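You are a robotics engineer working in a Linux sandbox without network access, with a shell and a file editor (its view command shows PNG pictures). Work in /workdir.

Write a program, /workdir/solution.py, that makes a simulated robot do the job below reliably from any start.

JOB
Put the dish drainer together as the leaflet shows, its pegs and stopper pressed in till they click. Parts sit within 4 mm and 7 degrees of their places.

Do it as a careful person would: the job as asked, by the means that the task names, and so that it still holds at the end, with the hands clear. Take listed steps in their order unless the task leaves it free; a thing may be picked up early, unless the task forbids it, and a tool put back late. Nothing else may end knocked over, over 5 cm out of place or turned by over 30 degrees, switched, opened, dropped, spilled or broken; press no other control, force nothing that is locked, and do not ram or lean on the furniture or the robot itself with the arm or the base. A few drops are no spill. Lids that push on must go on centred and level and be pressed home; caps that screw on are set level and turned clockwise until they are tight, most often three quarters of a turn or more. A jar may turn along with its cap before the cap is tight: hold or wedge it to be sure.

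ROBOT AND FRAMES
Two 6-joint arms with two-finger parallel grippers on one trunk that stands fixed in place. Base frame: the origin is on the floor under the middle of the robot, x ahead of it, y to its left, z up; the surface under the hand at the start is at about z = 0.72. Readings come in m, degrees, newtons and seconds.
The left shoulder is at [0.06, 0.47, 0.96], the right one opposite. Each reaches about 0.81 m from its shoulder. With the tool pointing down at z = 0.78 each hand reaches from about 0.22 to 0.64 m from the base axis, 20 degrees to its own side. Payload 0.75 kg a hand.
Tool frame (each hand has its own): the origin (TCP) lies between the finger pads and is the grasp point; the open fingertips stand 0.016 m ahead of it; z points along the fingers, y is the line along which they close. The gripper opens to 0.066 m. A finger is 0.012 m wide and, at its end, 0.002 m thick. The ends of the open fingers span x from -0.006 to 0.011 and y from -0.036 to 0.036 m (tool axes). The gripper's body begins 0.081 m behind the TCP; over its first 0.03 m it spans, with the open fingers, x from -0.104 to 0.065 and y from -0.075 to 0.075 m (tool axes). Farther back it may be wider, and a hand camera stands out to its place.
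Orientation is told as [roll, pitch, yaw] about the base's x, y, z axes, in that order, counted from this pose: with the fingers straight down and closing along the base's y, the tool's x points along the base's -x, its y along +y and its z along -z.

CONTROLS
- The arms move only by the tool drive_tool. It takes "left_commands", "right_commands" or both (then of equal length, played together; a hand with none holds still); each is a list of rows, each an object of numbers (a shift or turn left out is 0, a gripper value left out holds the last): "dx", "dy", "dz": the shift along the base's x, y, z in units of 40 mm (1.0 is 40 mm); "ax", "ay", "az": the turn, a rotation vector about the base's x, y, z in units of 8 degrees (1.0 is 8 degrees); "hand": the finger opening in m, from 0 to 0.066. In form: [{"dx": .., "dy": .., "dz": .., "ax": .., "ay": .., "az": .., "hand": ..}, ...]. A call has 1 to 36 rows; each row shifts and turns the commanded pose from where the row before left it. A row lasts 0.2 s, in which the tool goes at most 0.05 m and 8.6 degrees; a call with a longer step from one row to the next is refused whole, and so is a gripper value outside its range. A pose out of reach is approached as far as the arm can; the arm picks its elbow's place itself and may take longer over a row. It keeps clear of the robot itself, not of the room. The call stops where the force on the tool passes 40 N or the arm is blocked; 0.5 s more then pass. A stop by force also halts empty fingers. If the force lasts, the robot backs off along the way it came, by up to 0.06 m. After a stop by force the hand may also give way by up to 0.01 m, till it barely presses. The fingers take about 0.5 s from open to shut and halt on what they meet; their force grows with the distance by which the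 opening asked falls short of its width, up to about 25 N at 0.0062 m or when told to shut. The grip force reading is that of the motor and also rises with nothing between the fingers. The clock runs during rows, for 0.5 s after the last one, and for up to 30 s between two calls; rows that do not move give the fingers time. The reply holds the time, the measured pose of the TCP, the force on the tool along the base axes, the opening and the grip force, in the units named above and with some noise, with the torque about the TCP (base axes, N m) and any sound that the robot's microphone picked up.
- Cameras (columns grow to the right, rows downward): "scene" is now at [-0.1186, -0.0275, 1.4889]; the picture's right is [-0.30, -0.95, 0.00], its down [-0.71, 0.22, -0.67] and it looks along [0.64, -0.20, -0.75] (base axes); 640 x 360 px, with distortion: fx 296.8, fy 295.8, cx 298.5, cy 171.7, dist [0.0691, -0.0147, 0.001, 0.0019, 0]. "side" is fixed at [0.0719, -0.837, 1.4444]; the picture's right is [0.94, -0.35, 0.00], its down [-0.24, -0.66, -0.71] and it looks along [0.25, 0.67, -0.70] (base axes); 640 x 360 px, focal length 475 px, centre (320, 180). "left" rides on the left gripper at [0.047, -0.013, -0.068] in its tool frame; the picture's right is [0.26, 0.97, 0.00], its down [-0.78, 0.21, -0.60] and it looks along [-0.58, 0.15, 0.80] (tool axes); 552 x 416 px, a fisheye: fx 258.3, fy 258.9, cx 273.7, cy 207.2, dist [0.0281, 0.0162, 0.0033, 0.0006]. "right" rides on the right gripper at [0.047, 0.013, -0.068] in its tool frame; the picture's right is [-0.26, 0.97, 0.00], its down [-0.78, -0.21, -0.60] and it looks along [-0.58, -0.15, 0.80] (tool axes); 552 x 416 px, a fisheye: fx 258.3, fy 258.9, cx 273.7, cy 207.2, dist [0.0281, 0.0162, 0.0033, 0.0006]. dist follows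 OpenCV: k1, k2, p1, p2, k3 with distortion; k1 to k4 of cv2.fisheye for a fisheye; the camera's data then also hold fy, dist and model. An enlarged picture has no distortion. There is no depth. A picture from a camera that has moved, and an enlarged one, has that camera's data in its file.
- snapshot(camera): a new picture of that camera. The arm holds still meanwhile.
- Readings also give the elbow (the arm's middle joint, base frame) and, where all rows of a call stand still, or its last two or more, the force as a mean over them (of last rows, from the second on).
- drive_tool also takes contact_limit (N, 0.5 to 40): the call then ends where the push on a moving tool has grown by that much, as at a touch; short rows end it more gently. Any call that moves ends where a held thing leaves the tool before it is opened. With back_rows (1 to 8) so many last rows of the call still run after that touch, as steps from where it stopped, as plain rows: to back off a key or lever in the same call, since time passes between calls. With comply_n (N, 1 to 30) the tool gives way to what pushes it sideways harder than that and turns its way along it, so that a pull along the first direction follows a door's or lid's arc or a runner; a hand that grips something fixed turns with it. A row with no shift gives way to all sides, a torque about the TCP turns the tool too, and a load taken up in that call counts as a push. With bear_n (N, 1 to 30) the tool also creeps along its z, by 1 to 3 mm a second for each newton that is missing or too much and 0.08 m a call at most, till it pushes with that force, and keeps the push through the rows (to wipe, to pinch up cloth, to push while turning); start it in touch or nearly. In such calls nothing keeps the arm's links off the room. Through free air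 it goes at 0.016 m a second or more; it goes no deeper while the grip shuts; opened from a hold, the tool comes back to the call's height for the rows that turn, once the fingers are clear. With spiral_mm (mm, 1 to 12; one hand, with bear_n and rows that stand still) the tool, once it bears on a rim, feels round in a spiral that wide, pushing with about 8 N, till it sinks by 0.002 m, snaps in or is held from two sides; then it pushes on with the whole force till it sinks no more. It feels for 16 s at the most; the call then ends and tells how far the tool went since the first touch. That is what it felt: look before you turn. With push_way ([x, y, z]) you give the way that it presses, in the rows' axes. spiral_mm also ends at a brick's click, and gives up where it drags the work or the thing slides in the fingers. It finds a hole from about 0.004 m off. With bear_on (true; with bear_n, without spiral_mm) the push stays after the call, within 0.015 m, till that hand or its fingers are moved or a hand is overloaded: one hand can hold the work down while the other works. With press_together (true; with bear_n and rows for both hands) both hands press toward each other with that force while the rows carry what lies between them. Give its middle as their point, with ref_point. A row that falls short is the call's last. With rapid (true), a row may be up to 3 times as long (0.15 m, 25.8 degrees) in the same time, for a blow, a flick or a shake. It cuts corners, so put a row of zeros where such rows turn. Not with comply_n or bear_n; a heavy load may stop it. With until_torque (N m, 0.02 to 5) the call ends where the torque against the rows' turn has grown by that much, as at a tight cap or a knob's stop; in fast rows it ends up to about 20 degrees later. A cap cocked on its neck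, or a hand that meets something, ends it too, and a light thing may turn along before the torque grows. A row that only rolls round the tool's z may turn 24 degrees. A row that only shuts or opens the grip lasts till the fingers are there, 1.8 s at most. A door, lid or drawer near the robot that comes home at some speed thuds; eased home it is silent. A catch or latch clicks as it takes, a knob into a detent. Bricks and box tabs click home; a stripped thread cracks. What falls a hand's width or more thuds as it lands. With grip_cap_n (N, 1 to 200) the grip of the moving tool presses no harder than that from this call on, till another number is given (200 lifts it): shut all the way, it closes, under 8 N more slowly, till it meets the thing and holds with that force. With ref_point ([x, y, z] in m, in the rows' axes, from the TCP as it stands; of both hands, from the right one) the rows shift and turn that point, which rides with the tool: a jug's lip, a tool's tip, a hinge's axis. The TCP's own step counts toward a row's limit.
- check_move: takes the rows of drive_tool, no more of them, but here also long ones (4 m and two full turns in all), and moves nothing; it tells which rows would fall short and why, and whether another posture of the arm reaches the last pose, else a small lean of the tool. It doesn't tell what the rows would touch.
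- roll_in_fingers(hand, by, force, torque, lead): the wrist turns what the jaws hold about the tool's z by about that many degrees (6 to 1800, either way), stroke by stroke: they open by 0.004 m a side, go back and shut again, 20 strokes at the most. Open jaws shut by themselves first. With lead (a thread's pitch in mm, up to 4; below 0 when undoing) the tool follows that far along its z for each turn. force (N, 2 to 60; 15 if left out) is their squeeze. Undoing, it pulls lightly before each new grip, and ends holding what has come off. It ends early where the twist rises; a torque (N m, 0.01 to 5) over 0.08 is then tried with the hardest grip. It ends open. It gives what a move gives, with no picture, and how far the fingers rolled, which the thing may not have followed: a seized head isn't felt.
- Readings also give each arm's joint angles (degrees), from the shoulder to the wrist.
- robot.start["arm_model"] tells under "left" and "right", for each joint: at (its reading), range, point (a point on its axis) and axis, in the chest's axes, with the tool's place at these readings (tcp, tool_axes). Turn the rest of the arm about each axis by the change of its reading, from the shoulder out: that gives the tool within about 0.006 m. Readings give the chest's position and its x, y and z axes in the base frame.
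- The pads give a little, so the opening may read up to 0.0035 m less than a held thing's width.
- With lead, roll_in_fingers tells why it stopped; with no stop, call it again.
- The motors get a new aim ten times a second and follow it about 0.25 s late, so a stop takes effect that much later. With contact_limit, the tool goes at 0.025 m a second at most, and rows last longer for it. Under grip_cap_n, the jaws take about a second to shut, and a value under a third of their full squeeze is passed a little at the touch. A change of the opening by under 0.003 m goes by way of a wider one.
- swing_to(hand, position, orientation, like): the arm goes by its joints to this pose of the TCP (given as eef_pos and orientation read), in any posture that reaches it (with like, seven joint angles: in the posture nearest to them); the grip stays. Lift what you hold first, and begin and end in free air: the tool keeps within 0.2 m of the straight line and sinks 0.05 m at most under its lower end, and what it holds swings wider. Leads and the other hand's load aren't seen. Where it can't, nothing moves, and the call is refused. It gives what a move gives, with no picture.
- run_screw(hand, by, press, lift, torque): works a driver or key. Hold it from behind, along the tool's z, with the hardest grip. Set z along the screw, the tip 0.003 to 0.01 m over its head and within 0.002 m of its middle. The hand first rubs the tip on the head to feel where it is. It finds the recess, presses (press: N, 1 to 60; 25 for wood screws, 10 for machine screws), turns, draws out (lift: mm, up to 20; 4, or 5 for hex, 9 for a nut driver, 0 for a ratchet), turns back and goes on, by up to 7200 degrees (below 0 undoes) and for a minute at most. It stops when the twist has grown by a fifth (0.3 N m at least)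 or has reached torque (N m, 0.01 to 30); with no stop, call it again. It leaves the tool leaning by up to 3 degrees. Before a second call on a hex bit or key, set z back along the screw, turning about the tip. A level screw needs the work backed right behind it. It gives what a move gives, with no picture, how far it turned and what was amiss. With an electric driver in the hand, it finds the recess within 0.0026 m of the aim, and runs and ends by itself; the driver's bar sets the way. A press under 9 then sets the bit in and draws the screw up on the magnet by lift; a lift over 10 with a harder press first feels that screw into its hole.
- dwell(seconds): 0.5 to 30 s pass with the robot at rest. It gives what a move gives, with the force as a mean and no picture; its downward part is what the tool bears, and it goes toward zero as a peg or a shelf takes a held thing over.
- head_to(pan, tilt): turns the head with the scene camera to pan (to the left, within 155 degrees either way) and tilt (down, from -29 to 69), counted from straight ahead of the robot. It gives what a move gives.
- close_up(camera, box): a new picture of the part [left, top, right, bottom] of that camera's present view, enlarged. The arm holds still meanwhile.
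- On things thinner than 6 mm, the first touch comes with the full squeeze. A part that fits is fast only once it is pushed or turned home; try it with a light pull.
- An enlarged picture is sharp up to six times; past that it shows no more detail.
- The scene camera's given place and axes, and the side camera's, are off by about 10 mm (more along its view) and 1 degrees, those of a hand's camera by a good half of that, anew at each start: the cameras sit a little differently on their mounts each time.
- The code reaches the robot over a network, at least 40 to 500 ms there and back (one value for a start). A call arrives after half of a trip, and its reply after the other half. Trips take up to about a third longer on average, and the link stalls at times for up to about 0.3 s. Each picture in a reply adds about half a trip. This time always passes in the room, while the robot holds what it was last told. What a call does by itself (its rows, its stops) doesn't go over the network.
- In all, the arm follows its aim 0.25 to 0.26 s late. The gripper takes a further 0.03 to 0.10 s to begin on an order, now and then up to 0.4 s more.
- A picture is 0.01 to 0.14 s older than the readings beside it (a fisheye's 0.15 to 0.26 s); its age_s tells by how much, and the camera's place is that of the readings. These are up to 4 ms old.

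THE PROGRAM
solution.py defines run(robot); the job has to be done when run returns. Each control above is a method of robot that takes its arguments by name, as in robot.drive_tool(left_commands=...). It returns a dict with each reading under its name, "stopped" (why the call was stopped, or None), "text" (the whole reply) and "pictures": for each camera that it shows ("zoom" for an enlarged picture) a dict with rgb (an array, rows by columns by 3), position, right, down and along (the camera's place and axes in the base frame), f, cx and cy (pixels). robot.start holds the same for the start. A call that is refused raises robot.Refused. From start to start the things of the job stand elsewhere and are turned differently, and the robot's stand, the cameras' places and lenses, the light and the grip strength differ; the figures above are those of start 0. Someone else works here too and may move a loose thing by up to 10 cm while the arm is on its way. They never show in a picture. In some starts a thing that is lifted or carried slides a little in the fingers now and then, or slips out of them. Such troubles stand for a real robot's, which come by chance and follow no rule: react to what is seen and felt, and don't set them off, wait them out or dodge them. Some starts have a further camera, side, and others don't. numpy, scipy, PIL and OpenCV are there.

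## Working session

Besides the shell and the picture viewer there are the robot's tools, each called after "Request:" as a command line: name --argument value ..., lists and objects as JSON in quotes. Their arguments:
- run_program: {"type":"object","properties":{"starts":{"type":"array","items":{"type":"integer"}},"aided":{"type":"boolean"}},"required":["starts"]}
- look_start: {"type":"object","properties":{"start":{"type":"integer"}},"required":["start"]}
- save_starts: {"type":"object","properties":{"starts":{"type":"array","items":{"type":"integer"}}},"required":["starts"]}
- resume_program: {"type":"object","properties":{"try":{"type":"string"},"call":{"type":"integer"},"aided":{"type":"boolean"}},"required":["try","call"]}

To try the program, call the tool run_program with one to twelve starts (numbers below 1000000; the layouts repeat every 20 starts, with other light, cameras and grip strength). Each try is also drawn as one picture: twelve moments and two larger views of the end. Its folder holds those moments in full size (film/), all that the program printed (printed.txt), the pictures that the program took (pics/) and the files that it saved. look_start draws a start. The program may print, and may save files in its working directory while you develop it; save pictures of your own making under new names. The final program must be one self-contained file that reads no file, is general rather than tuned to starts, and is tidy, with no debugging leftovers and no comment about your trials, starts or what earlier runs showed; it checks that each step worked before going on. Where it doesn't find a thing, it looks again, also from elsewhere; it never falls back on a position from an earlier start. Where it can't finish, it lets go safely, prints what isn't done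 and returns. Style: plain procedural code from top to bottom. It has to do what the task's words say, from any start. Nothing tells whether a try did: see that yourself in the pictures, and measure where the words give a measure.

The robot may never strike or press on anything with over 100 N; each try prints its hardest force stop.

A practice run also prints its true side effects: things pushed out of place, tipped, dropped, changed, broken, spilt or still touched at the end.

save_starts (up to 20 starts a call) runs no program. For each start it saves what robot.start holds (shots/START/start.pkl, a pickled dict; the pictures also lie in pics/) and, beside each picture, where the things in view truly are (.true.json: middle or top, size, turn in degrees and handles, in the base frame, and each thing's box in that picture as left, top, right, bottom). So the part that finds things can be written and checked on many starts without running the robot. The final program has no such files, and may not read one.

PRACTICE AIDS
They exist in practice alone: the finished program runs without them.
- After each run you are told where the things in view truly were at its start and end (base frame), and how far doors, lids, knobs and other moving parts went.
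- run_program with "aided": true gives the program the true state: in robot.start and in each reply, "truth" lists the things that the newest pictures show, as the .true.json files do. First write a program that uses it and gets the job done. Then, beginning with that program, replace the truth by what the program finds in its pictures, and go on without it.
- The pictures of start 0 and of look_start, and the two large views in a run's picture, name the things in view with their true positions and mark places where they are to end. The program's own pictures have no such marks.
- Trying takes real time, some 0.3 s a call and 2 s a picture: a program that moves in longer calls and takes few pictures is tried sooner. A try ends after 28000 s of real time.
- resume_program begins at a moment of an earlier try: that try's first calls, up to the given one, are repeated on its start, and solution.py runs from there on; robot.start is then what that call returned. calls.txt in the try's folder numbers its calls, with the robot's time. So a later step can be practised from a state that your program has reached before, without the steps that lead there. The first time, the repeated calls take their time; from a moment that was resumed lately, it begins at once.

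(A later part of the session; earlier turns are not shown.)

```bash
cd /workdir; cat src/g_find.py src/k_run.py
```

```text
# ---------------------------------------------------------------- finding the parts

KIT = dict(cup=1, rail=2, divider=1, peg=3, hoop=6, stopper=1)
ROUND = 'stopper', 'peg'
TEAL_PARTS = 'stopper', 'peg', 'cup'
REFUTED = []
COARSENESS = dict(cup=8, rail=8, divider=4, peg=4, hoop=4, stopper=2)

# The tilts (about its x and y, in degrees) at which each kind of part can rest; the first is upright.
RESTS = dict(cup=[(0, 0), (90, 0), (0, 90), (180, 0)], rail=[(0, 0), (0, 90)], divider=[(0, 0), (0, 90)],
             peg=[(0, 0), (90, 0)], hoop=[(0, 0), (90, 0)], stopper=[(0, 0), (47, 0), (113, 0)])


def kind_of(name):
    return PARTS[name]['kind']


def corners(name, margin=0.0):
    """The corners of a box round a part."""
    body = SHAPES[kind_of(name)]
    return apply(place(name), box(body['middle'], np.ptp(body['points'], axis=0) + 2 * margin))


def part_spread(kind, T, shift, turn, point=None):
    """Doubt about a part's pose T, which turns about a point of the part.

    A round part's spin doesn't matter, and the tray stays flat on the board."""
    shifts = np.broadcast_to(shift, 3) * [1, 1, kind != 'tray']
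    turns = np.broadcast_to(turn, 3) * ([0, 0, .3] if kind == 'tray' else [1, 1, kind not in ROUND])
    return np.kron(np.eye(2), T[:3, :3]) @ pose_spread(shifts, turns, SHAPES[kind]['middle'] if point is None else point)


def doubt_part(name, shift, turn):
    """A part may have moved; if it is held, it turns about the finger pads."""
    pads = apply(inv(VALUES[name]), EZ * 8 * MM) if holder_of(name) else None
    doubt(name, part_spread(kind_of(name), VALUES[name], shift, turn, pads))


def resting_poses(kind, tilt, step):
    """A part at rest over the origin, turned by steps that move its ends about so far."""
    body, R = SHAPES[kind], rot(np.multiply([*tilt, 0], DEG))
    points, middle = body['points'] @ R.T, R @ body['middle']
    span = 2 * np.pi if any(tilt) else 0 if kind in ROUND else np.pi
    n = int(span * np.linalg.norm((points - middle)[:, :2], axis=1).max() / step) + 1
    return [turned(EZ * span * k / n) @ pose(-np.r_[middle[:2], points[:, 2].min()], R) for k in range(n)]


def with_holder(kind, T, shapes=SHAPES):
    """A part's body, and the holder without which it could not stand up."""
    return [(shapes[kind], T)] + ([(HOLDERS[kind], T)] if kind in HOLDERS and T[2, 2] > .95 else [])


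def shows_teal(pic, camera, spot):
    uv = project(pic, apply(inv(camera), box(spot + [0, 0, .06], (.14, .14, .12))))
    (left, top), (right, bottom) = (np.clip(v, 0, 1e4).astype(int) for v in (uv.min(0), uv.max(0)))
    return (hues(smoothed(pic)[top:bottom:2, left:right:2])[1] > .12).sum() > 10


def likely_poses(pic, kind, poses, spots, shrink):
    """The best shifts of these poses in a square round each spot, by their match of edges, best first."""
    camera, found = world()[0][pic['camera']], []
    n = 160 // shrink + 1
    steps = np.stack(np.meshgrid(*[np.linspace(-.07, .07, n)] * 2), -1).reshape(-1, 2)
    motions = view_motions(lambda x: ([camera], [(None, pose([*x, 0]))]), 2, [0])
    for spot in spots:
        if kind in TEAL_PARTS and not shows_teal(pic, camera, spot):
            continue
        for T in poses:
            terms = edge_terms([pic], [camera], with_holder(kind, shifted(T, spot), SOUGHT), motions, 50)
            if terms and len(terms[0]['uv']) >= 25:
                score = (map_scores(terms[0], steps, shrink) / len(terms[0]['uv'])).reshape(n, n)
                peaks = np.flatnonzero(score == cv2.dilate(score, np.ones((5, 5))))
                found += [(score.flat[k], T, spot + [*steps[k], 0]) for k in peaks[np.argsort(-score.flat[peaks])[:4]]]
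    return (shifted(T, d) for _, T, d in sorted(found, key=lambda row: -row[0]))


def lowered(kind, T, eye):
    """The pose moved along the line of sight till the part rests on the table, the board or the tray."""
    ray = apply(T, SHAPES[kind]['middle']) - eye
    for height in np.arange(TABLE, FLOOR + MM, MM):
        U = shifted(T, ray * height / ray[2])
        if ground_gap(apply(U, SHAPES[kind]['cloud'])) > -.7 * MM:
            break
    return U


def over_tray(points):
    return (abs(apply(inv(VALUES['tray']), points)[:, :2]) < [.11, .16]).all(1).any()


def overlaps(kind, T, bodies):
    cloud = apply(T, SHAPES[kind]['cloud'])
    return any((clearance(body, apply(inv(U), cloud)) < 0).mean() > .15 for body, U in bodies if body is not BOARD)


def greyer_share(term):
    """The share of an outline at which the inside is less yellow than the outside."""
    inside, outside = (hues(cv2.remap(smoothed(term['pic']), (term['uv'] + d * term['normal'])[None].astype(np.float32),
                                      None, cv2.INTER_LINEAR))[2] for d in (2, -2.5))
    return (inside < outside - .025).mean()


def tried_pose(pic, kind, T):
    """How well a part fits the picture near this pose, and its fitted pose; no merit at all where it can't be."""
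    cameras, bodies = world()
    camera, own, others = cameras[pic['camera']], with_holder(kind, T), [*bodies.values(), (LEAFLET, np.eye(4))]
    below = apply(T, SHAPES[kind]['middle']) * [1, 1, 0] + [0, 0, 2 * TABLE]
    if (len(own) > 1 and (over_tray(apply(T, own[1][0]['points'])) or T[2, 3] < TABLE / 2)
            or clearance(SURROUNDINGS, below[None])[0] > 0 or overlaps(kind, T, others)
            or len(visible_samples(pic, camera, own + others, 0, 100)) < 35):
        return 0, T
    root = part_spread(kind, T, 4, (1, 1, 4) if len(own) > 1 else 7)
    root[2] *= .1 if len(own) > 1 else .5
    result = fit([pic], lambda x: ([camera], with_holder(kind, nudged(T, x)) + others), root, [0])
    merit = result['share'][0] * min(1, result['good'][0] / 50)
    if kind in ('hoop', 'divider') and result['terms']:
        merit = (merit + greyer_share(result['terms'][0])) / 2
    return max(merit, .01), nudged(T, result['x'])


def missing(kind):
    return [name for name, part in PARTS.items() if part['kind'] == kind and not part['known']]


def loose_parts(*kinds):
    return [name for name, part in PARTS.items()
            if part['kind'] in kinds and part['known'] and not part['seat'] and not holder_of(name)]


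def note_part(name, T, eye, sure):
    """From one side only, a loose part's distance is less sure than its direction."""
    kind = kind_of(name)
    upright = len(with_holder(kind, T)) > 1
    ray = np.r_[unit(T[:3, 3] - eye), 0, 0, 0] * (3 if upright else 7) * MM
    believe(name, T, np.c_[part_spread(kind, T, 2, 1.2 if upright else 3.5), ray])
    PARTS[name].update(known=True, sure=sure, seat=None)
    if upright and not overlaps(kind, T, FIXTURES):
        FIXTURES.append((HOLDERS[kind], pose(T[:3, 3] * [1, 1, 0], turn_between(T[:3, 2], EZ) @ T[:3, :3])))


def is_near(kind, T, poses):
    points = box(SHAPES[kind]['middle'], .06)
    return any(np.linalg.norm(apply(T, points) - apply(U, points), axis=1).max() < 14 * MM for U in poses)


def find_kind(pic, kind, tilts, spots):
    """Looks round these spots for the parts of one kind whose place isn't known.

    A clear match is taken at once; of the others the best, unless a closer look has refuted it."""
    shrink, eye, doubtful = COARSENESS[kind], world()[0][pic['camera']][:3, 3], []
    for tilt in tilts:
        tried, count = [], 0
        poses = resting_poses(kind, tilt, 1.5 * shrink * MM) if missing(kind) else []
        for T in islice(likely_poses(pic, kind, poses, spots, shrink), 500):
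            if not missing(kind) or count >= 10 + 2 * len(missing(kind)):
                break
            T = lowered(kind, T, eye)
            if not is_near(kind, T, tried):
                merit, U = tried_pose(pic, kind, T)
                tried += [T, U]
                count += merit > 0
                if merit > (.9 if kind == 'divider' else .8):
                    note_part(missing(kind)[0], U, eye, kind != 'stopper')
                elif merit > .55 and not overlaps(kind, U, REFUTED):
                    doubtful.append((merit, U))
    for merit, T in sorted(doubtful, key=lambda row: -row[0]):
        if missing(kind) and not overlaps(kind, T, world()[1].values()):
            note_part(missing(kind)[0], T, eye, False)


def find_parts(pic, spots, fallen=False):
    for kind in KIT:
        find_kind(pic, kind, RESTS[kind] if fallen or kind == 'stopper' else RESTS[kind][:1], spots)


def table_spots():
    """The middles of squares that cover what the arms can reach of the table."""
    spots = apply(VALUES['robot'], [[x, y, 0] for x in np.arange(.2, .8, .14) for y in np.arange(-.56, .6, .14)])
    return spots * [1, 1, 0]


def survey_picture():
    """A sharp picture of the whole table, put together from enlarged ones of the head camera."""
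    view = STATE['robot'].start['pictures']['scene']
    places = [(int(view['cx']) - 262 + 125 * i, int(view['cy']) - 118 + 78 * j) for j in range(3) for i in range(4)]
    tiles = [STATE['robot'].close_up(camera='scene', box=[left, top, left + 149, top + 84]) for left, top in places]
    return dict(mosaic([tile['pictures']['zoom'] for tile in tiles]), camera='scene')


def find_tray(pic):
    """Lays the world's frame where the tray stands."""
    STATE['head'] = camera_pose(pic)
    VALUES['robot'] = pose([0, 0, -.72 + TABLE])
    spots = [spot for spot in table_spots() if .3 < spot[0] < .7 and abs(spot[1]) < .2]
    poses = likely_poses(pic, 'tray', [turned(EZ * a * DEG) for a in range(-28, 29, 4)], spots, 8)
    camera = world()[0]['scene']
    results = [(fit([pic], lambda x: ([camera], [(SHAPES['tray'], nudged(T, x))]), pose_spread(8, 2), [0]), T)
               for T in islice(poses, 6)]
    result, T = max(results, key=lambda row: row[0]['share'][0])
    T = nudged(T, result['x'])
    T = pose(T[:3, 3], turn_between(T[:3, 2], EZ) @ T[:3, :3])
    believe('robot', inv(T) @ VALUES['robot'], pose_spread((10, 10, 2), (.15, .15, 1.5)))
    PARTS['tray']['known'] = True
    PARTS['tray']['known'] = absorb([pic], ['tray'])['tray'] == 'seen'


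# ---------------------------------------------------------------- the job

def calibrate(hand):
    """Learns where this hand's camera and fingers truly are, from views of the fingers and the tray."""
    s = SIDE[hand]
    for x, y, yaw, tilt, opening in ((-.12, .17, 0, 0, 66), (-.1, .12, 40, 20, 40), (-.05, .12, -50, 25, 18)):
        R = about(2, -50 * s * DEG) @ about(1, -tilt * DEG) @ about(2, yaw * s * DEG) @ DOWN
        travel(hand, pose([x, y * s, .17], R), opening * MM)
        pic = take_picture(hand)
        absorb([pic], [hand + ' finger 1', hand + ' finger -1'])
        seen = absorb([pic], ['tray'])['tray'] == 'seen'
    park(hand)
    ARMS[hand]['calibrated'] = seen


def survey():
    """Looks over the table from the head, with the arms out of the way, for whatever is missing."""
    first = not PARTS['tray']['known']
    for hand in HANDS:
        if first:
            swing(hand, solve_joints(hand, pose([.33, .6 * SIDE[hand], 1.05], DOWN)))
        else:
            park(hand)
    if first:
        STATE['robot'].head_to(pan=-3 + RNG.uniform(-2, 2), tilt=52)
    pic = survey_picture()
    if first:
        find_tray(pic)
    if not PARTS['tray']['known']:
        raise Trouble('the tray is not to be seen')
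    find_parts(pic, table_spots(), not first)
    STATE['surveyed'] = True


def look_closer(kind, spot):
    """Searches round a spot with a hand's camera, and tells whether one could be brought there."""
    for hand in sorted(HANDS, key=lambda h: np.linalg.norm(apply(VALUES['robot'], shoulder(h)) - spot)):
        if watch(hand, box(spot + EZ * .02, (.04, .04, .03)), tool_pose(OTHER[hand])):
            find_kind(take_picture(hand, box(spot + EZ * .04, (.16, .16, .1))), kind, RESTS[kind], [spot])
            return True
    return False


def inspect(name):
    """Checks from near by a part that the head's camera did not make out clearly."""
    kind, T = kind_of(name), place(name)
    PARTS[name]['known'] = False
    unknown = missing(kind)
    if not look_closer(kind, apply(T, SHAPES[kind]['middle']) * [1, 1, 0]):
        PARTS[name]['known'] = True
    if missing(kind) == unknown:
        REFUTED.append((SHAPES[kind], T))
        forget(name)
    for n in unknown:
        PARTS[n]['sure'] = True


def take_stock(kind):
    """Makes sure of where the loose parts are, and above all one of this kind."""
    for name in loose_parts(*KIT):
        if kind_of(name) not in HOLDERS and not see(name, ['scene']):
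            forget(name)
    for _ in range(3):
        if not STATE['surveyed']:
            survey()
        for name in loose_parts(*KIT):
            if not PARTS[name]['sure']:
                inspect(name)
    for spot in sorted(table_spots(), key=np.linalg.norm)[:30]:
        if not loose_parts(kind):
            look_closer(kind, spot)


def advance(seat):
    """Takes the next step towards filling a seat."""
    hand = next((hand for hand in HANDS if ARMS[hand]['holds']), None)
    if hand is None:
        take_stock(seat[0])
        return pick_up(*choose_pickup(seat))
    name = ARMS[hand]['holds']
    if seat[0] in ROUND and STATE['snapped']:
        return leave_in_seat(hand, name, seat, [hand, 'scene'])
    grip = dict(ARMS[hand]['grip'], T=inv(VALUES[name]), cost=0)
    goal = seat_station(hand, [grip], name, seat)
    cost, k = best_pose(goal, 0)
    if ARMS[hand]['unsure']:
        relay = best_relay(hand, [(0, grip)], name, seat, False)
    else:
        relay = choose_relay(hand, [(0, grip)], name, seat) if cost > RELAY_COST + 3 else dict(cost=np.inf)
    if relay['cost'] < cost or ARMS[hand]['unsure'] and relay['cost'] < np.inf:
        return hand_over(hand, relay) if relay['in_air'] else put_down(hand, relay['pose'])
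    if cost == np.inf:
        raise Trouble(f'the {hand} hand cannot bring the {name} to its seat')
    insert(hand, name, seat, goal['poses'][k])


def recover():
    """After a trouble: notes what the hands still hold, and takes them out of tight places."""
    for hand in HANDS:
        arm = ARMS[hand]
        if not arm['aim_known']:
            swing(hand, arm['q'])
        if arm['holds'] and not is_holding(hand):
            forget(arm['holds'])
            arm['holds'] = None
    for hand in sorted(HANDS, key=lambda h: bool(ARMS[h]['holds'])):
        arm, name = ARMS[hand], ARMS[hand]['holds']
        tight = gap_between(moving_bodies(hand, arm['q'], arm['opening']), obstacles(hand, name)) < 10 * MM
        if not name and arm['grip'] and (tight or not STATE['surveyed']):
            set_fingers(hand, max(arm['opening'], arm['grip']['opening']))
            glide(hand, backed(tool_pose(hand), BACK * .7), 5 * MM)
        elif name and tight and not (kind_of(name) in ROUND and STATE['snapped']):
            glide(hand, raised(tool_pose(hand), lift_height(name)), 3 * MM)
    for hand in HANDS:
        if not ARMS[hand]['holds'] and PARTS['tray']['known']:
            park(hand)
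    for hand in HANDS:
        if ARMS[hand]['holds'] and ARMS[hand]['unsure']:
            ARMS[hand]['unsure'] = not see(ARMS[hand]['holds'], [hand, 'scene'])


def check_assembly():
    """With the hands clear, looks once more at every part; tells whether all sit well."""
    for hand in HANDS:
        park(hand)
    for seat in SEATS[::-1]:
        name = part_in(seat)
        if seat[0] in ('hoop', 'cup', 'divider'):
            doubt_part(name, .5, 1)
            if not see(name, ['scene'], ['tray']):
                forget(name)
            elif not sits_well(name, seat):
                believe(name, place(name), part_spread(seat[0], place(name), 2, 3))
                PARTS[name]['seat'] = None
    return all(part_in(seat) for seat in SEATS)


def attempt(step, *arguments):
    """Does a step, and tells whether it went without trouble."""
    try:
        step(*arguments)
        return True
    except (Trouble, STATE['robot'].Refused) as trouble:
        print('Trouble:', trouble)
        return False


def get_ready():
    if not PARTS['tray']['known']:
        survey()
    for hand in HANDS:
        if not ARMS[hand]['calibrated']:
            calibrate(hand)
        if not ARMS[hand]['calibrated']:
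            raise Trouble(f"the {hand} hand's camera does not make out the tray")


def clear_hand(hand):
    """Puts down what the hand holds and takes it out of the way."""
    name = ARMS[hand]['holds']
    if name:
        grip = dict(ARMS[hand]['grip'], T=inv(VALUES[name]), cost=0)
        relay = best_relay(hand, [(0, grip)], name, next(seat for seat in SEATS if not part_in(seat)), False)
        if relay['cost'] < np.inf:
            put_down(hand, relay['pose'])
    park(hand)


def run(robot):
    STATE.update(robot=robot, surveyed=False, snapped=False)
    PARTS.update({name: dict(kind=name.split()[0], known=False, sure=False, seat=None)
                  for name in ['tray'] + [f'{kind} {i + 1}' for kind, count in KIT.items() for i in range(count)]})
    start_beliefs(robot.start)
    ready = any(attempt(get_ready) or not attempt(recover) and False for _ in range(4))
    steps = dict.fromkeys([*SEATS, None], 0)
    while ready:
        seat = next((seat for seat in SEATS if not part_in(seat)), None)
        steps[seat] += 1
        if steps[seat] > (20 if seat else 3):
            break
        if not (attempt(advance, seat) if seat else attempt(check_assembly)):
            any(attempt(recover) for _ in range(3))
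        elif seat is None and all(part_in(seat) for seat in SEATS):
            print('The dish drainer is put together.')
            return
    for hand in HANDS if ready else []:
        any(attempt(clear_hand, hand) or not attempt(recover) and False for _ in range(2))
    print('Not done:', ', '.join(f'{kind} {i + 1}' for kind, i in SEATS if not part_in((kind, i))) or 'the last check')
```

```bash
cd /workdir; cat src/h_plan.py src/i_choose.py
```

```text
# ---------------------------------------------------------------- ways to hold the parts

def grips(point, closing, approach, depth, width, gap, cost):
    """The two grips, with the hand either way round, whose pads meet point at depth along the tool's z."""
    rows = []
    for y in (unit(closing), -unit(closing)):
        R = np.c_[np.cross(y, approach), y, approach]
        T = pose(np.array(point) * MM - R @ [1 * MM, 0, depth * MM], R)
        rows.append(dict(T=T, point=np.array(point) * MM, width=width * MM,
                         opening=min((width + 2 * gap) * MM, WIDE), cost=cost))
    return rows


def leaning(axis, tilt):
    return rot(np.multiply(axis, tilt * DEG)) @ -EZ


def round_grips(places, tilts, roll=0):
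    R = about(0, roll * DEG)
    return [grip for height, width, depth, cost in places for tilt in tilts
            for grip in grips((0, 0, height), R @ EY, R @ leaning(EY, tilt), depth, width, 7,
                              cost + (min(tilt, 90) / 45) ** 2 + (roll / 7) ** 2)]


def all_grips(kind):
    rows = []
    if kind == 'stopper':
        for roll in (0, 8, -8):
            rows += round_grips([(19, 14.8, 9, 0), (24, 15, 12, 1)], range(0, 43, 6), roll)
            rows += round_grips([(21, 15, 11, .5), (22, 15, 13, 1)], range(48, 97, 8), roll)
        rows += round_grips([(8, 30.5, 12, 0)], (90, 110, 130, 150, 180))
    if kind == 'peg':
        rows = round_grips([(112, 13.9, 4, 0)], (0, 15, 30, 40, 50, 60, 75, 90))
        rows += round_grips([(z, 11.6, 4, .6) for z in (92, 72)], (40, 50, 60, 75, 90))
        rows += round_grips([(z, 11.6, 13, .8) for z in (50, 25)], (60, 90, 120))
    if kind == 'rail':
        for y in range(0, 91, 15):
            for tilt in range(-60, 61, 10):
                cost = (y / 45) ** 2 + (tilt / 40) ** 2
                rows += grips((0, y, 12.5 + abs(tilt) / 14), EX, leaning(EX, tilt), 16, 24, 8, cost)
                rows += grips((abs(tilt) / 14, y, 12), EZ, rot(EZ * tilt * DEG) @ -EX, 16, 24, 8, cost + 1)
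    if kind == 'hoop':
        for roll in range(0, 61, 10):
            for pitch in range(-60, 61, 10):
                approach = rot(EX * roll * DEG) @ leaning(EY, pitch)
                for x in (-12, 0, 12):
                    rows += grips((x, 0, 95), np.cross(approach, EX), approach, 7, 5, 8,
                                  (roll / 35) ** 2 + (pitch / 35) ** 2 + (x / 20) ** 2)
    if kind == 'cup':
        for tilt in range(-60, 61, 10):
            cost = (tilt / 40) ** 2
            for x in (0, 15, 30):
                rows += grips((x, 0, 76), EY, leaning(EY, tilt), 16, 56, 5, cost + (x / 30) ** 2)
            for x in (-25, 25):
                rows += grips((x, 26.5, 80), EY, leaning(EY, tilt), 16, 3, 7, cost + 1.5)
            rows += grips((48.5, 0, 82), EX, leaning(EX, tilt), 16, 3, 7, cost + 2.5)
    if kind == 'divider':
        for tilt in range(-70, 71, 10):
            for y in (0, 12):
                rows += grips((0, y, 98 + abs(tilt) / 20), EX, leaning(EX, tilt), 16, 2.7, 8,
                              (tilt / 40) ** 2 + (y / 25) ** 2)
            rows += grips((0, 0, 88), EY, leaning(EY, tilt), 14, 49, 7, (tilt / 40) ** 2 + 2.5)
    return [g for g in rows if clearance(PALMS['left'], apply(inv(g['T']), SHAPES[kind]['cloud'])).min() > 4 * MM]


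GRIPS = {kind: all_grips(kind) for kind in SHAPES if kind != 'tray'}
BACK = 45 * MM


def alike(kind, T):
    """The poses in which a part looks the same as at T."""
    n = 24 if kind in ROUND else 2
    return np.array([T @ turned(EZ * 2 * np.pi * k / n) for k in range(n)])


def backed(T, distance):
    return T @ pose(-EZ * distance)


def raised(T, height):
    return pose(EZ * height) @ T


# ---------------------------------------------------------------- keeping clear of things

def cloud_of(bodies):
    return np.vstack([apply(T, body['cloud']) for body, T in bodies])


def obstacles(*left_out):
    """Points on all bodies but the large flat ones and those whose names begin with the given words."""
    bodies = world()[1]
    return cloud_of(b for name, b in bodies.items() if not f'{name} '.startswith(tuple(f'{w} ' for w in ('board', *left_out))))


def gap_between(bodies, cloud, far=.03):
    """The least distance from these bodies to a cloud of points, the table, the board and the leaflet."""
    gap = far
    for body, T in bodies:
        near = cloud[((cloud - apply(T, body['middle'])) ** 2).sum(1) < (body['radius'] + far) ** 2]
        if len(near):
            gap = min(gap, clearance(body, apply(inv(T), near), far).min())
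    corners = np.vstack([apply(T, body['points'][::len(body['points']) // 40 + 1]) for body, T in bodies])
    return min(gap, ground_gap(corners, far))


def hand_gap(hand, tool, opening, cloud):
    """How much room a hand has at a pose; its body needs more than its fingers."""
    *fingers, palm = hand_bodies(hand, tool, opening).values()
    gap = gap_between([palm], cloud) - 4 * MM
    return gap if gap < 0 else min(gap, gap_between(fingers, cloud))


def strain(hand, tools):
    """A cost that grows near the joints' limits and near poses that have failed, and is endless beyond the limits."""
    q = joints_for(hand, tools)
    room = np.minimum(q - LOWEST, HIGHEST - q) / (np.array([20, 15, 22, 50, 20, 25]) * DEG)
    cost = 2 * (np.clip(1 - room, 0, 1) ** 2).sum(-1) + .03 * q[..., 5] ** 2
    for failed in ARMS[hand]['failed']:
        cost += 2 * np.exp(-(((q - failed) / (np.array([3, 3, 5, 20, 15, 20]) * DEG)) ** 2).sum(-1))
    return np.where(room.min(-1) < 0, np.inf, cost)


def station(hand, held, poses, rise, cloud, margin=0.0):
    """A place where a part is taken or left: the cost of each grip in each of its poses there."""
    tools = np.asarray(poses)[None] @ np.array([g['T'] for g in held])[:, None]
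    cost = strain(hand, tools) + .3 * (strain(hand, raised(tools, rise)) + strain(hand, backed(tools, BACK)))
    cost[(tools[..., 2, :3] @ PALMS[hand]['points'].T).min(-1) + tools[..., 2, 3] < TABLE + 5 * MM] = np.inf
    return dict(hand=hand, grips=held, poses=poses, tools=tools, cost=cost, rise=rise, cloud=cloud, margin=margin, checked={})


def crowding(stop, g, k):
    """A cost that grows as the hand has less room at a station, and on its way in and out."""
    tool, grip = stop['tools'][g, k], stop['grips'][g]
    if (g, k) not in stop['checked']:
        gap = np.inf
        for T in (tool, backed(tool, BACK / 2), backed(tool, BACK), raised(tool, stop['rise'])):
            if gap > .5 * MM:
                gap = min(gap, hand_gap(stop['hand'], T, grip['opening'], stop['cloud']) - stop['margin'])
        stop['checked'][g, k] = max(0, 6 * MM / gap - 1) * .7 if gap > .5 * MM else np.inf
    return stop['checked'][g, k]


def best_pose(stop, g):
    """The cost and the index of the best pose for one grip at a station."""
    best = np.inf, 0
    for k in np.argsort(stop['cost'][g]):
        if stop['cost'][g, k] >= best[0]:
            break
        best = min(best, (stop['cost'][g, k] + crowding(stop, g, k), k))
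    return best


def best_grips(stations, most=1, limit=30.0):
    """The cheapest grips that work at all these stations, as (cost, index)."""
    own = np.array([g['cost'] for g in stations[0]['grips']])
    bound = own + sum(s['cost'].min(1) for s in stations)
    found = []
    for g in np.argsort(bound):
        if bound[g] >= (found[most - 1][0] if len(found) >= most else limit):
            break
        cost = own[g]
        for s in stations:
            cost += best_pose(s, g)[0] if cost < limit else 0
        if cost < limit:
            found = sorted(found + [(cost, g)])
    return found[:most]


def moving_bodies(hand, q, opening):
    tool, forearm = arm_poses(hand, q)
    bodies = [*hand_bodies(hand, tool, opening).values(), (FOREARM, forearm)]
    name = ARMS[hand]['holds']
    return bodies + ([(SHAPES[PARTS[name]['kind']], tool @ VALUES[name])] if name else [])


def find_path(hand, goal, opening):
    """Joint angles by way of which the arm gets to goal without touching anything."""
    start, cloud = ARMS[hand]['q'], obstacles(hand, ARMS[hand]['holds'])
    ends = [(tool_pose(hand, q)[:3, 3], gap_between(moving_bodies(hand, q, opening), cloud)) for q in (start, goal)]

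    def is_free(a, b):
        n = int(abs((b - a) * [3, 3, 2, 1, 1.3, .7]).max() / (4 * DEG)) + 2
        for t in RNG.permutation(n) + 1:
            bodies = moving_bodies(hand, a + (b - a) * t / n, opening)
            need = min([22 * MM] + [gap - 1.5 * MM + .12 * np.linalg.norm(bodies[2][1][:3, 3] - p) for p, gap in ends])
            if gap_between(bodies, cloud) < need:
                return False
        return True

    def lifted(q, height):
        """Straight up, or else by the shoulder and the elbow."""
        straight = joints_for(hand, raised(tool_pose(hand, q), height))
        fits = ((straight > LOWEST) & (straight < HIGHEST)).all() and abs(straight - q).max() < 1
        return straight if fits else q + height * np.array([0, -2.6, 1.2, 0, .6, 0])

    routes = [[]] + [[lifted((start + goal) / 2, h)] for h in (.04, .08)]
    routes += [[lifted(start, a), lifted(goal, b)] for a, b in
               sorted(((a, b) for a in (0, .04, .08, .13, .19) for b in (0, .04, .08, .13, .19)), key=sum)[1:]]
    for _ in range(150):
        vias = [lifted(q, RNG.uniform(0, .2)) for q in (start, goal)]
        routes.append([vias[0], np.mean(vias, 0) + RNG.normal([0, -15, 10, 0, 0, 0], 15) * DEG, vias[1]])
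    for vias in routes:
        points = [start, *(np.clip(q, LOWEST, HIGHEST) for q in vias), goal]
        if all(is_free(a, b) for a, b in zip(points, points[1:])):
            return points
    raise Trouble(f'no free way for the {hand} arm')


def travel(hand, goal, opening=None):
    """Takes the tool to a pose, round whatever is in the way."""
    points = find_path(hand, joints_for(hand, goal), min(opening or WIDE, ARMS[hand]['opening']))
    pace = .8 if ARMS[hand]['holds'] else 1.2
    follow(hand, np.vstack([joint_line(hand, a, b, pace) for a, b in zip(points, points[1:])
                            if abs(a - b).max() > 1e-4]), opening)


def straight_line(hand, start, goal, step):
    d = difference(goal, start)
    n = int(max(np.linalg.norm(d[:3]), np.linalg.norm(d[3:]) * .12) / step) + 1
    path = np.array([joints_for(hand, nudged(start, d * (k + 1) / n)) for k in range(n)])
    if (path[:, 2] < KINK + 3 * DEG).any() or abs(np.diff(np.vstack([joints_for(hand, start), path]), axis=0)).max() > .4:
        raise Trouble(f'the {hand} arm cannot reach there')
    return path


def glide(hand, goal, step=8 * MM, **options):
    """Takes the tool to a pose in a straight line."""
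    return follow(hand, straight_line(hand, tool_pose(hand), goal, step), **options)


def rest_pose(hand):
    return VALUES['robot'] @ pose([.33, .6 * SIDE[hand], 1.05], DOWN)


def park(hand):
    if np.linalg.norm(difference(tool_pose(hand), rest_pose(hand))[:3]) > .04:
        travel(hand, rest_pose(hand), None if ARMS[hand]['holds'] else WIDE)


def busy_space(hand, tools):
    """Points on an arm at the poses that it is about to take."""
    return cloud_of(body for T in tools for body in moving_bodies(hand, joints_for(hand, T), WIDE))


def make_way(hand, tools):
    """Parks the other arm if it is near these poses of this one."""
    other = OTHER[hand]
    bodies, cloud = moving_bodies(other, ARMS[other]['q'], WIDE), busy_space(hand, tools)
    if min(clearance(body, apply(inv(T), cloud), .08).min() for body, T in bodies) < .07:
        park(other)


def watch(hand, points, tool):
    """Puts this hand's camera where it sees the points from the side, while the other hand works at tool."""
    other, middle = OTHER[hand], points.mean(0)
    busy, cloud = busy_space(other, [tool, raised(tool, .05), tool_pose(other)]), obstacles(*HANDS, ARMS[other]['holds'])
    screens = [b for name, b in world()[1].items() if name.split()[0] not in HANDS and name != ARMS[other]['holds']]
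    screens += moving_bodies(other, joints_for(other, tool), ARMS[other]['opening'])[:4]
    head = world()[0]['scene'][:3, 3]
    tools = [tool_pose(hand)]
    for heading in np.arange(0, 360, 15) * DEG:
        for slope in np.array([30, 42, 55]) * DEG:
            for roll in np.arange(4) * 90 * DEG:
                R = about(2, heading) @ about(1, np.pi / 2 + slope) @ about(2, roll)
                tools += [pose(middle - R[:, 2] * d, R) @ inv(VALUES[hand + ' camera']) for d in (.27, .34, .42)]
    tools = np.array(tools)
    cameras = tools @ VALUES[hand + ' camera']
    sight = middle - cameras[:, :3, 3]
    cost = (strain(hand, tools) + 4 * (unit(sight) @ unit(middle - head)) ** 2 + 4 * np.linalg.norm(sight, axis=1)
            + 30 * (1 - (unit(sight) * cameras[:, :3, 2]).sum(1)) ** 1.5 + 1.0 * (np.arange(len(tools)) > 0))
    best = np.inf, None
    for k in np.argsort(cost):
        if cost[k] >= best[0]:
            break
        bodies = moving_bodies(hand, joints_for(hand, tools[k]), WIDE)
        if gap_between(bodies, cloud) < .028 or min(clearance(b, apply(inv(T), busy), .08).min() for b, T in bodies) < .07:
            continue
        hidden = sum(blocked(b, apply(inv(T), cameras[k, :3, 3]), apply(inv(T), points), .98, MM)
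                     for b, T in screens + bodies[:2])
        best = min(best, (cost[k] + 5 * (hidden > 0).mean(), k))
    if best[1] is None:
        park(hand)
    elif best[1]:
        travel(hand, tools[best[1]], WIDE)
    return best[1] is not None


# ---------------------------------------------------------------- what goes where, and by which hand

# The seats in the leaflet's order, each as a kind of part and a number.
SEATS = ([('stopper', 0), ('rail', 0), ('rail', 1)] + [('hoop', i) for i in range(6)]
         + [('peg', 1), ('peg', 2), ('peg', 0), ('cup', 0), ('divider', 0)])

# How far each kind of part goes down from its first touch, and the points of it that have to find their way in.
DEPTHS = dict(stopper=7 * MM, rail=8.5 * MM, hoop=24 * MM, peg=20 * MM, cup=14 * MM, divider=92 * MM)
FEET = dict(stopper=[[0, 0, 0]], rail=[[0, .11, 0], [0, -.11, 0]], hoop=[[.05, 0, 0], [-.05, 0, 0]], peg=[[0, 0, 0]],
            cup=[[.05, 0, 0], [-.05, 0, 0]], divider=[[0, .024, 0], [0, -.024, 0]])
HOVER = 15 * MM
RELAY_COST = 5.0


def part_in(seat):
    return next((name for name, part in PARTS.items() if part['seat'] == seat), None)


def nearest_alike(kind, goal, T):
    """That pose of a part at its goal which is turned most nearly as T is."""
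    if kind in ROUND:
        return pose(goal[:3, 3], turn_between(T[:3, 2], goal[:3, 2]) @ T[:3, :3])
    return max(alike(kind, goal), key=lambda U: U[:3, 0] @ T[:3, 0])


def bearers(seat):
    """The parts in which this seat is."""
    return [part_in(s) for s in dict(hoop=[('rail', 0), ('rail', 1)], divider=[('cup', 0)]).get(seat[0], [])]


def seat_pose(seat):
    kind, i = seat
    below = [nearest_alike(kind_of(name), place(name), np.eye(4)) for name in bearers(seat)]
    if kind == 'hoop':
        near, far = (apply(T, [0, HOLES[i], DEPTHS[kind]]) for T in below)
        return pose((near + far) / 2 - EZ * DEPTHS[kind], turn_between(EX, (far - near) * [1, 1, 0]))
    if kind == 'divider':
        return below[0] @ pose(EZ * 3 * MM)
    spots = dict(stopper=[DRAIN], rail=CHANNELS, peg=SOCKETS, cup=[RECESS])[kind]
    return VALUES['tray'] @ pose([*spots[i], 6.3 * MM if kind == 'stopper' else FLOOR])


def lift_height(name):
    """How far a part must rise to be free of what it stands on or in."""
    body, cloud = SHAPES[kind_of(name)], obstacles(*HANDS, name)
    heights = np.array([25, 32, 45, 60, 80, 105]) * MM
    return next((h for h in heights if gap_between([(body, raised(place(name), h))], cloud) > 7 * MM), heights[1])


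def seat_station(hand, held, name, seat):
    return station(hand, held, alike(seat[0], seat_pose(seat)), DEPTHS[seat[0]] + HOVER, obstacles(*HANDS, name))


def meeting_poses(kind):
    """Poses of a part, turned every way, in the air between the arms."""
    middles, turns = RNG.uniform([.3, -.06, .94], [.42, .06, 1], (600, 3)), Rotation.from_quat(RNG.normal(size=(600, 4)))
    return np.array([VALUES['robot'] @ pose(p, R) @ pose(-SHAPES[kind]['middle']) for p, R in zip(middles, turns.as_matrix())])


def spare_poses(kind, cloud):
    """Poses in which a part can rest on a free piece of the board, or of the table beside it."""
    body, poses = SHAPES[kind], []
    rests = [resting_poses(kind, tilt, .3 * body['radius']) for tilt in RESTS[kind][kind in HOLDERS:]]
    for k, spot in enumerate(RNG.uniform([-.2, -.5, 0], [.05, .5, 0], (1000, 3))):
        rest = rests[k % len(rests)]
        T = shifted(rest[RNG.integers(len(rest))], spot)
        points, near = apply(T, body['cloud']), cloud[np.linalg.norm(cloud - spot, axis=1) < body['radius'] + .06]
        beyond = clearance(BOARD, points * [1, 1, 0])
        if ((beyond.max() < 1e-6 or beyond.min() > .025) and not over_tray(points)
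                and clearance(body, apply(inv(T), near)).min(initial=1) > .02):
            poses.extend(alike(kind, raised(T, MM + TABLE * (beyond.min() > .025))))
    return np.array(poses)


def best_relay(giver, firsts, name, seat, in_air):
    """The cheapest way from one of these (cost, grip) to a grip that suits the seat.

    The part goes from hand to hand, or is put down. Put down anywhere, it is at least a step on."""
    kind, cloud = seat[0], obstacles(*HANDS, name)
    poses, rise, margin = (meeting_poses(kind), 0, 8 * MM) if in_air else (spare_poses(kind, cloud), 25 * MM, 0)
    giving = station(giver, [grip for _, grip in firsts], poses, rise, cloud, 2 * margin)
    goals = [seat_station(hand, GRIPS[kind], name, seat) for hand in ([OTHER[giver]] if in_air else HANDS)]
    costs = giving['cost'] + [[cost] for cost, _ in firsts]
    order = np.argsort(costs + RNG.uniform(0, 3, costs.shape)).T[:1500 // len(firsts)]
    free = ((i, k) for row in order for i, k in enumerate(row) if costs[i, k] < 25 and crowding(giving, i, k) < 9)
    best = dict(cost=np.inf)
    for i, k in islice(free, 150):
        cost, first, tool = RELAY_COST + costs[i, k] + crowding(giving, i, k), firsts[i][1], giving['tools'][i, k]
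        relay = dict(cost=cost + 40, first=first, pose=poses[k], in_air=in_air)
        if relay['cost'] < best['cost'] and not in_air:
            best = relay
        hands = [body for d in (0, BACK) for body in hand_bodies(giver, backed(tool, d), first['opening']).values()]
        for goal in goals if cost < best['cost'] else []:
            taking = station(goal['hand'], GRIPS[kind], alike(kind, poses[k]), rise,
                             np.vstack([cloud, cloud_of(hands)]) if in_air else cloud, margin)
            if in_air:
                apart = np.linalg.norm(taking['tools'][..., :3, 3] - tool[:3, 3], axis=-1)
                taking['cost'][(taking['tools'][..., :3, 2] @ tool[:3, 2] > .4) | (apart < 25 * MM)] = np.inf
            for onward, g in best_grips([taking, goal], 1, min(30, best['cost'] - cost)):
                best = dict(relay, cost=cost + onward, grip=GRIPS[kind][g], spin=spin_of(taking, g))
    return best


def spin_of(stop, g):
    """The turn of a part, into a pose that looks the same, for which a grip is best at a station."""
    return inv(stop['poses'][0]) @ stop['poses'][best_pose(stop, g)[1]]


def choose_relay(giver, firsts, name, seat):
    """Slim parts go from hand to hand and the others are put down, unless that doesn't serve."""
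    slim = seat[0] in HOLDERS
    best = best_relay(giver, firsts, name, seat, slim)
    if best['cost'] > 25:
        best = min(best, best_relay(giver, firsts, name, seat, not slim), key=lambda relay: relay['cost'])
    return best


def choose_pickup(seat):
    """The hand, part, grip and turn of the part with which to begin filling a seat."""
    kind, best = seat[0], (np.inf,)
    sources = [(name, station(hand, GRIPS[kind], alike(kind, place(name)), lift_height(name), obstacles(*HANDS, name)))
               for name in loose_parts(kind) for hand in HANDS]
    for name, source in sources:
        for cost, g in best_grips([source, seat_station(source['hand'], GRIPS[kind], name, seat)], 1, min(best[0], 30)):
            best = cost, name, source, g
    starts = [(best_grips([source], 40)[::2], name, source) for name, source in sources] if best[0] > RELAY_COST + 3 else []
    for n, (found, name, source) in enumerate(sorted((row for row in starts if row[0]), key=lambda row: row[0][0])):
        if n == 0 or best[0] > 25:
            relay = choose_relay(source['hand'], [(c, GRIPS[kind][g]) for c, g in found], name, seat)
            if relay['cost'] < best[0]:
                best = relay['cost'], name, source, next(g for _, g in found if GRIPS[kind][g] is relay['first'])
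    if len(best) == 1:
        raise Trouble(f'no hand can take a {kind}')
    STATE['cost'], name, source, g = best
    return source['hand'], name, GRIPS[kind][g], spin_of(source, g)
```

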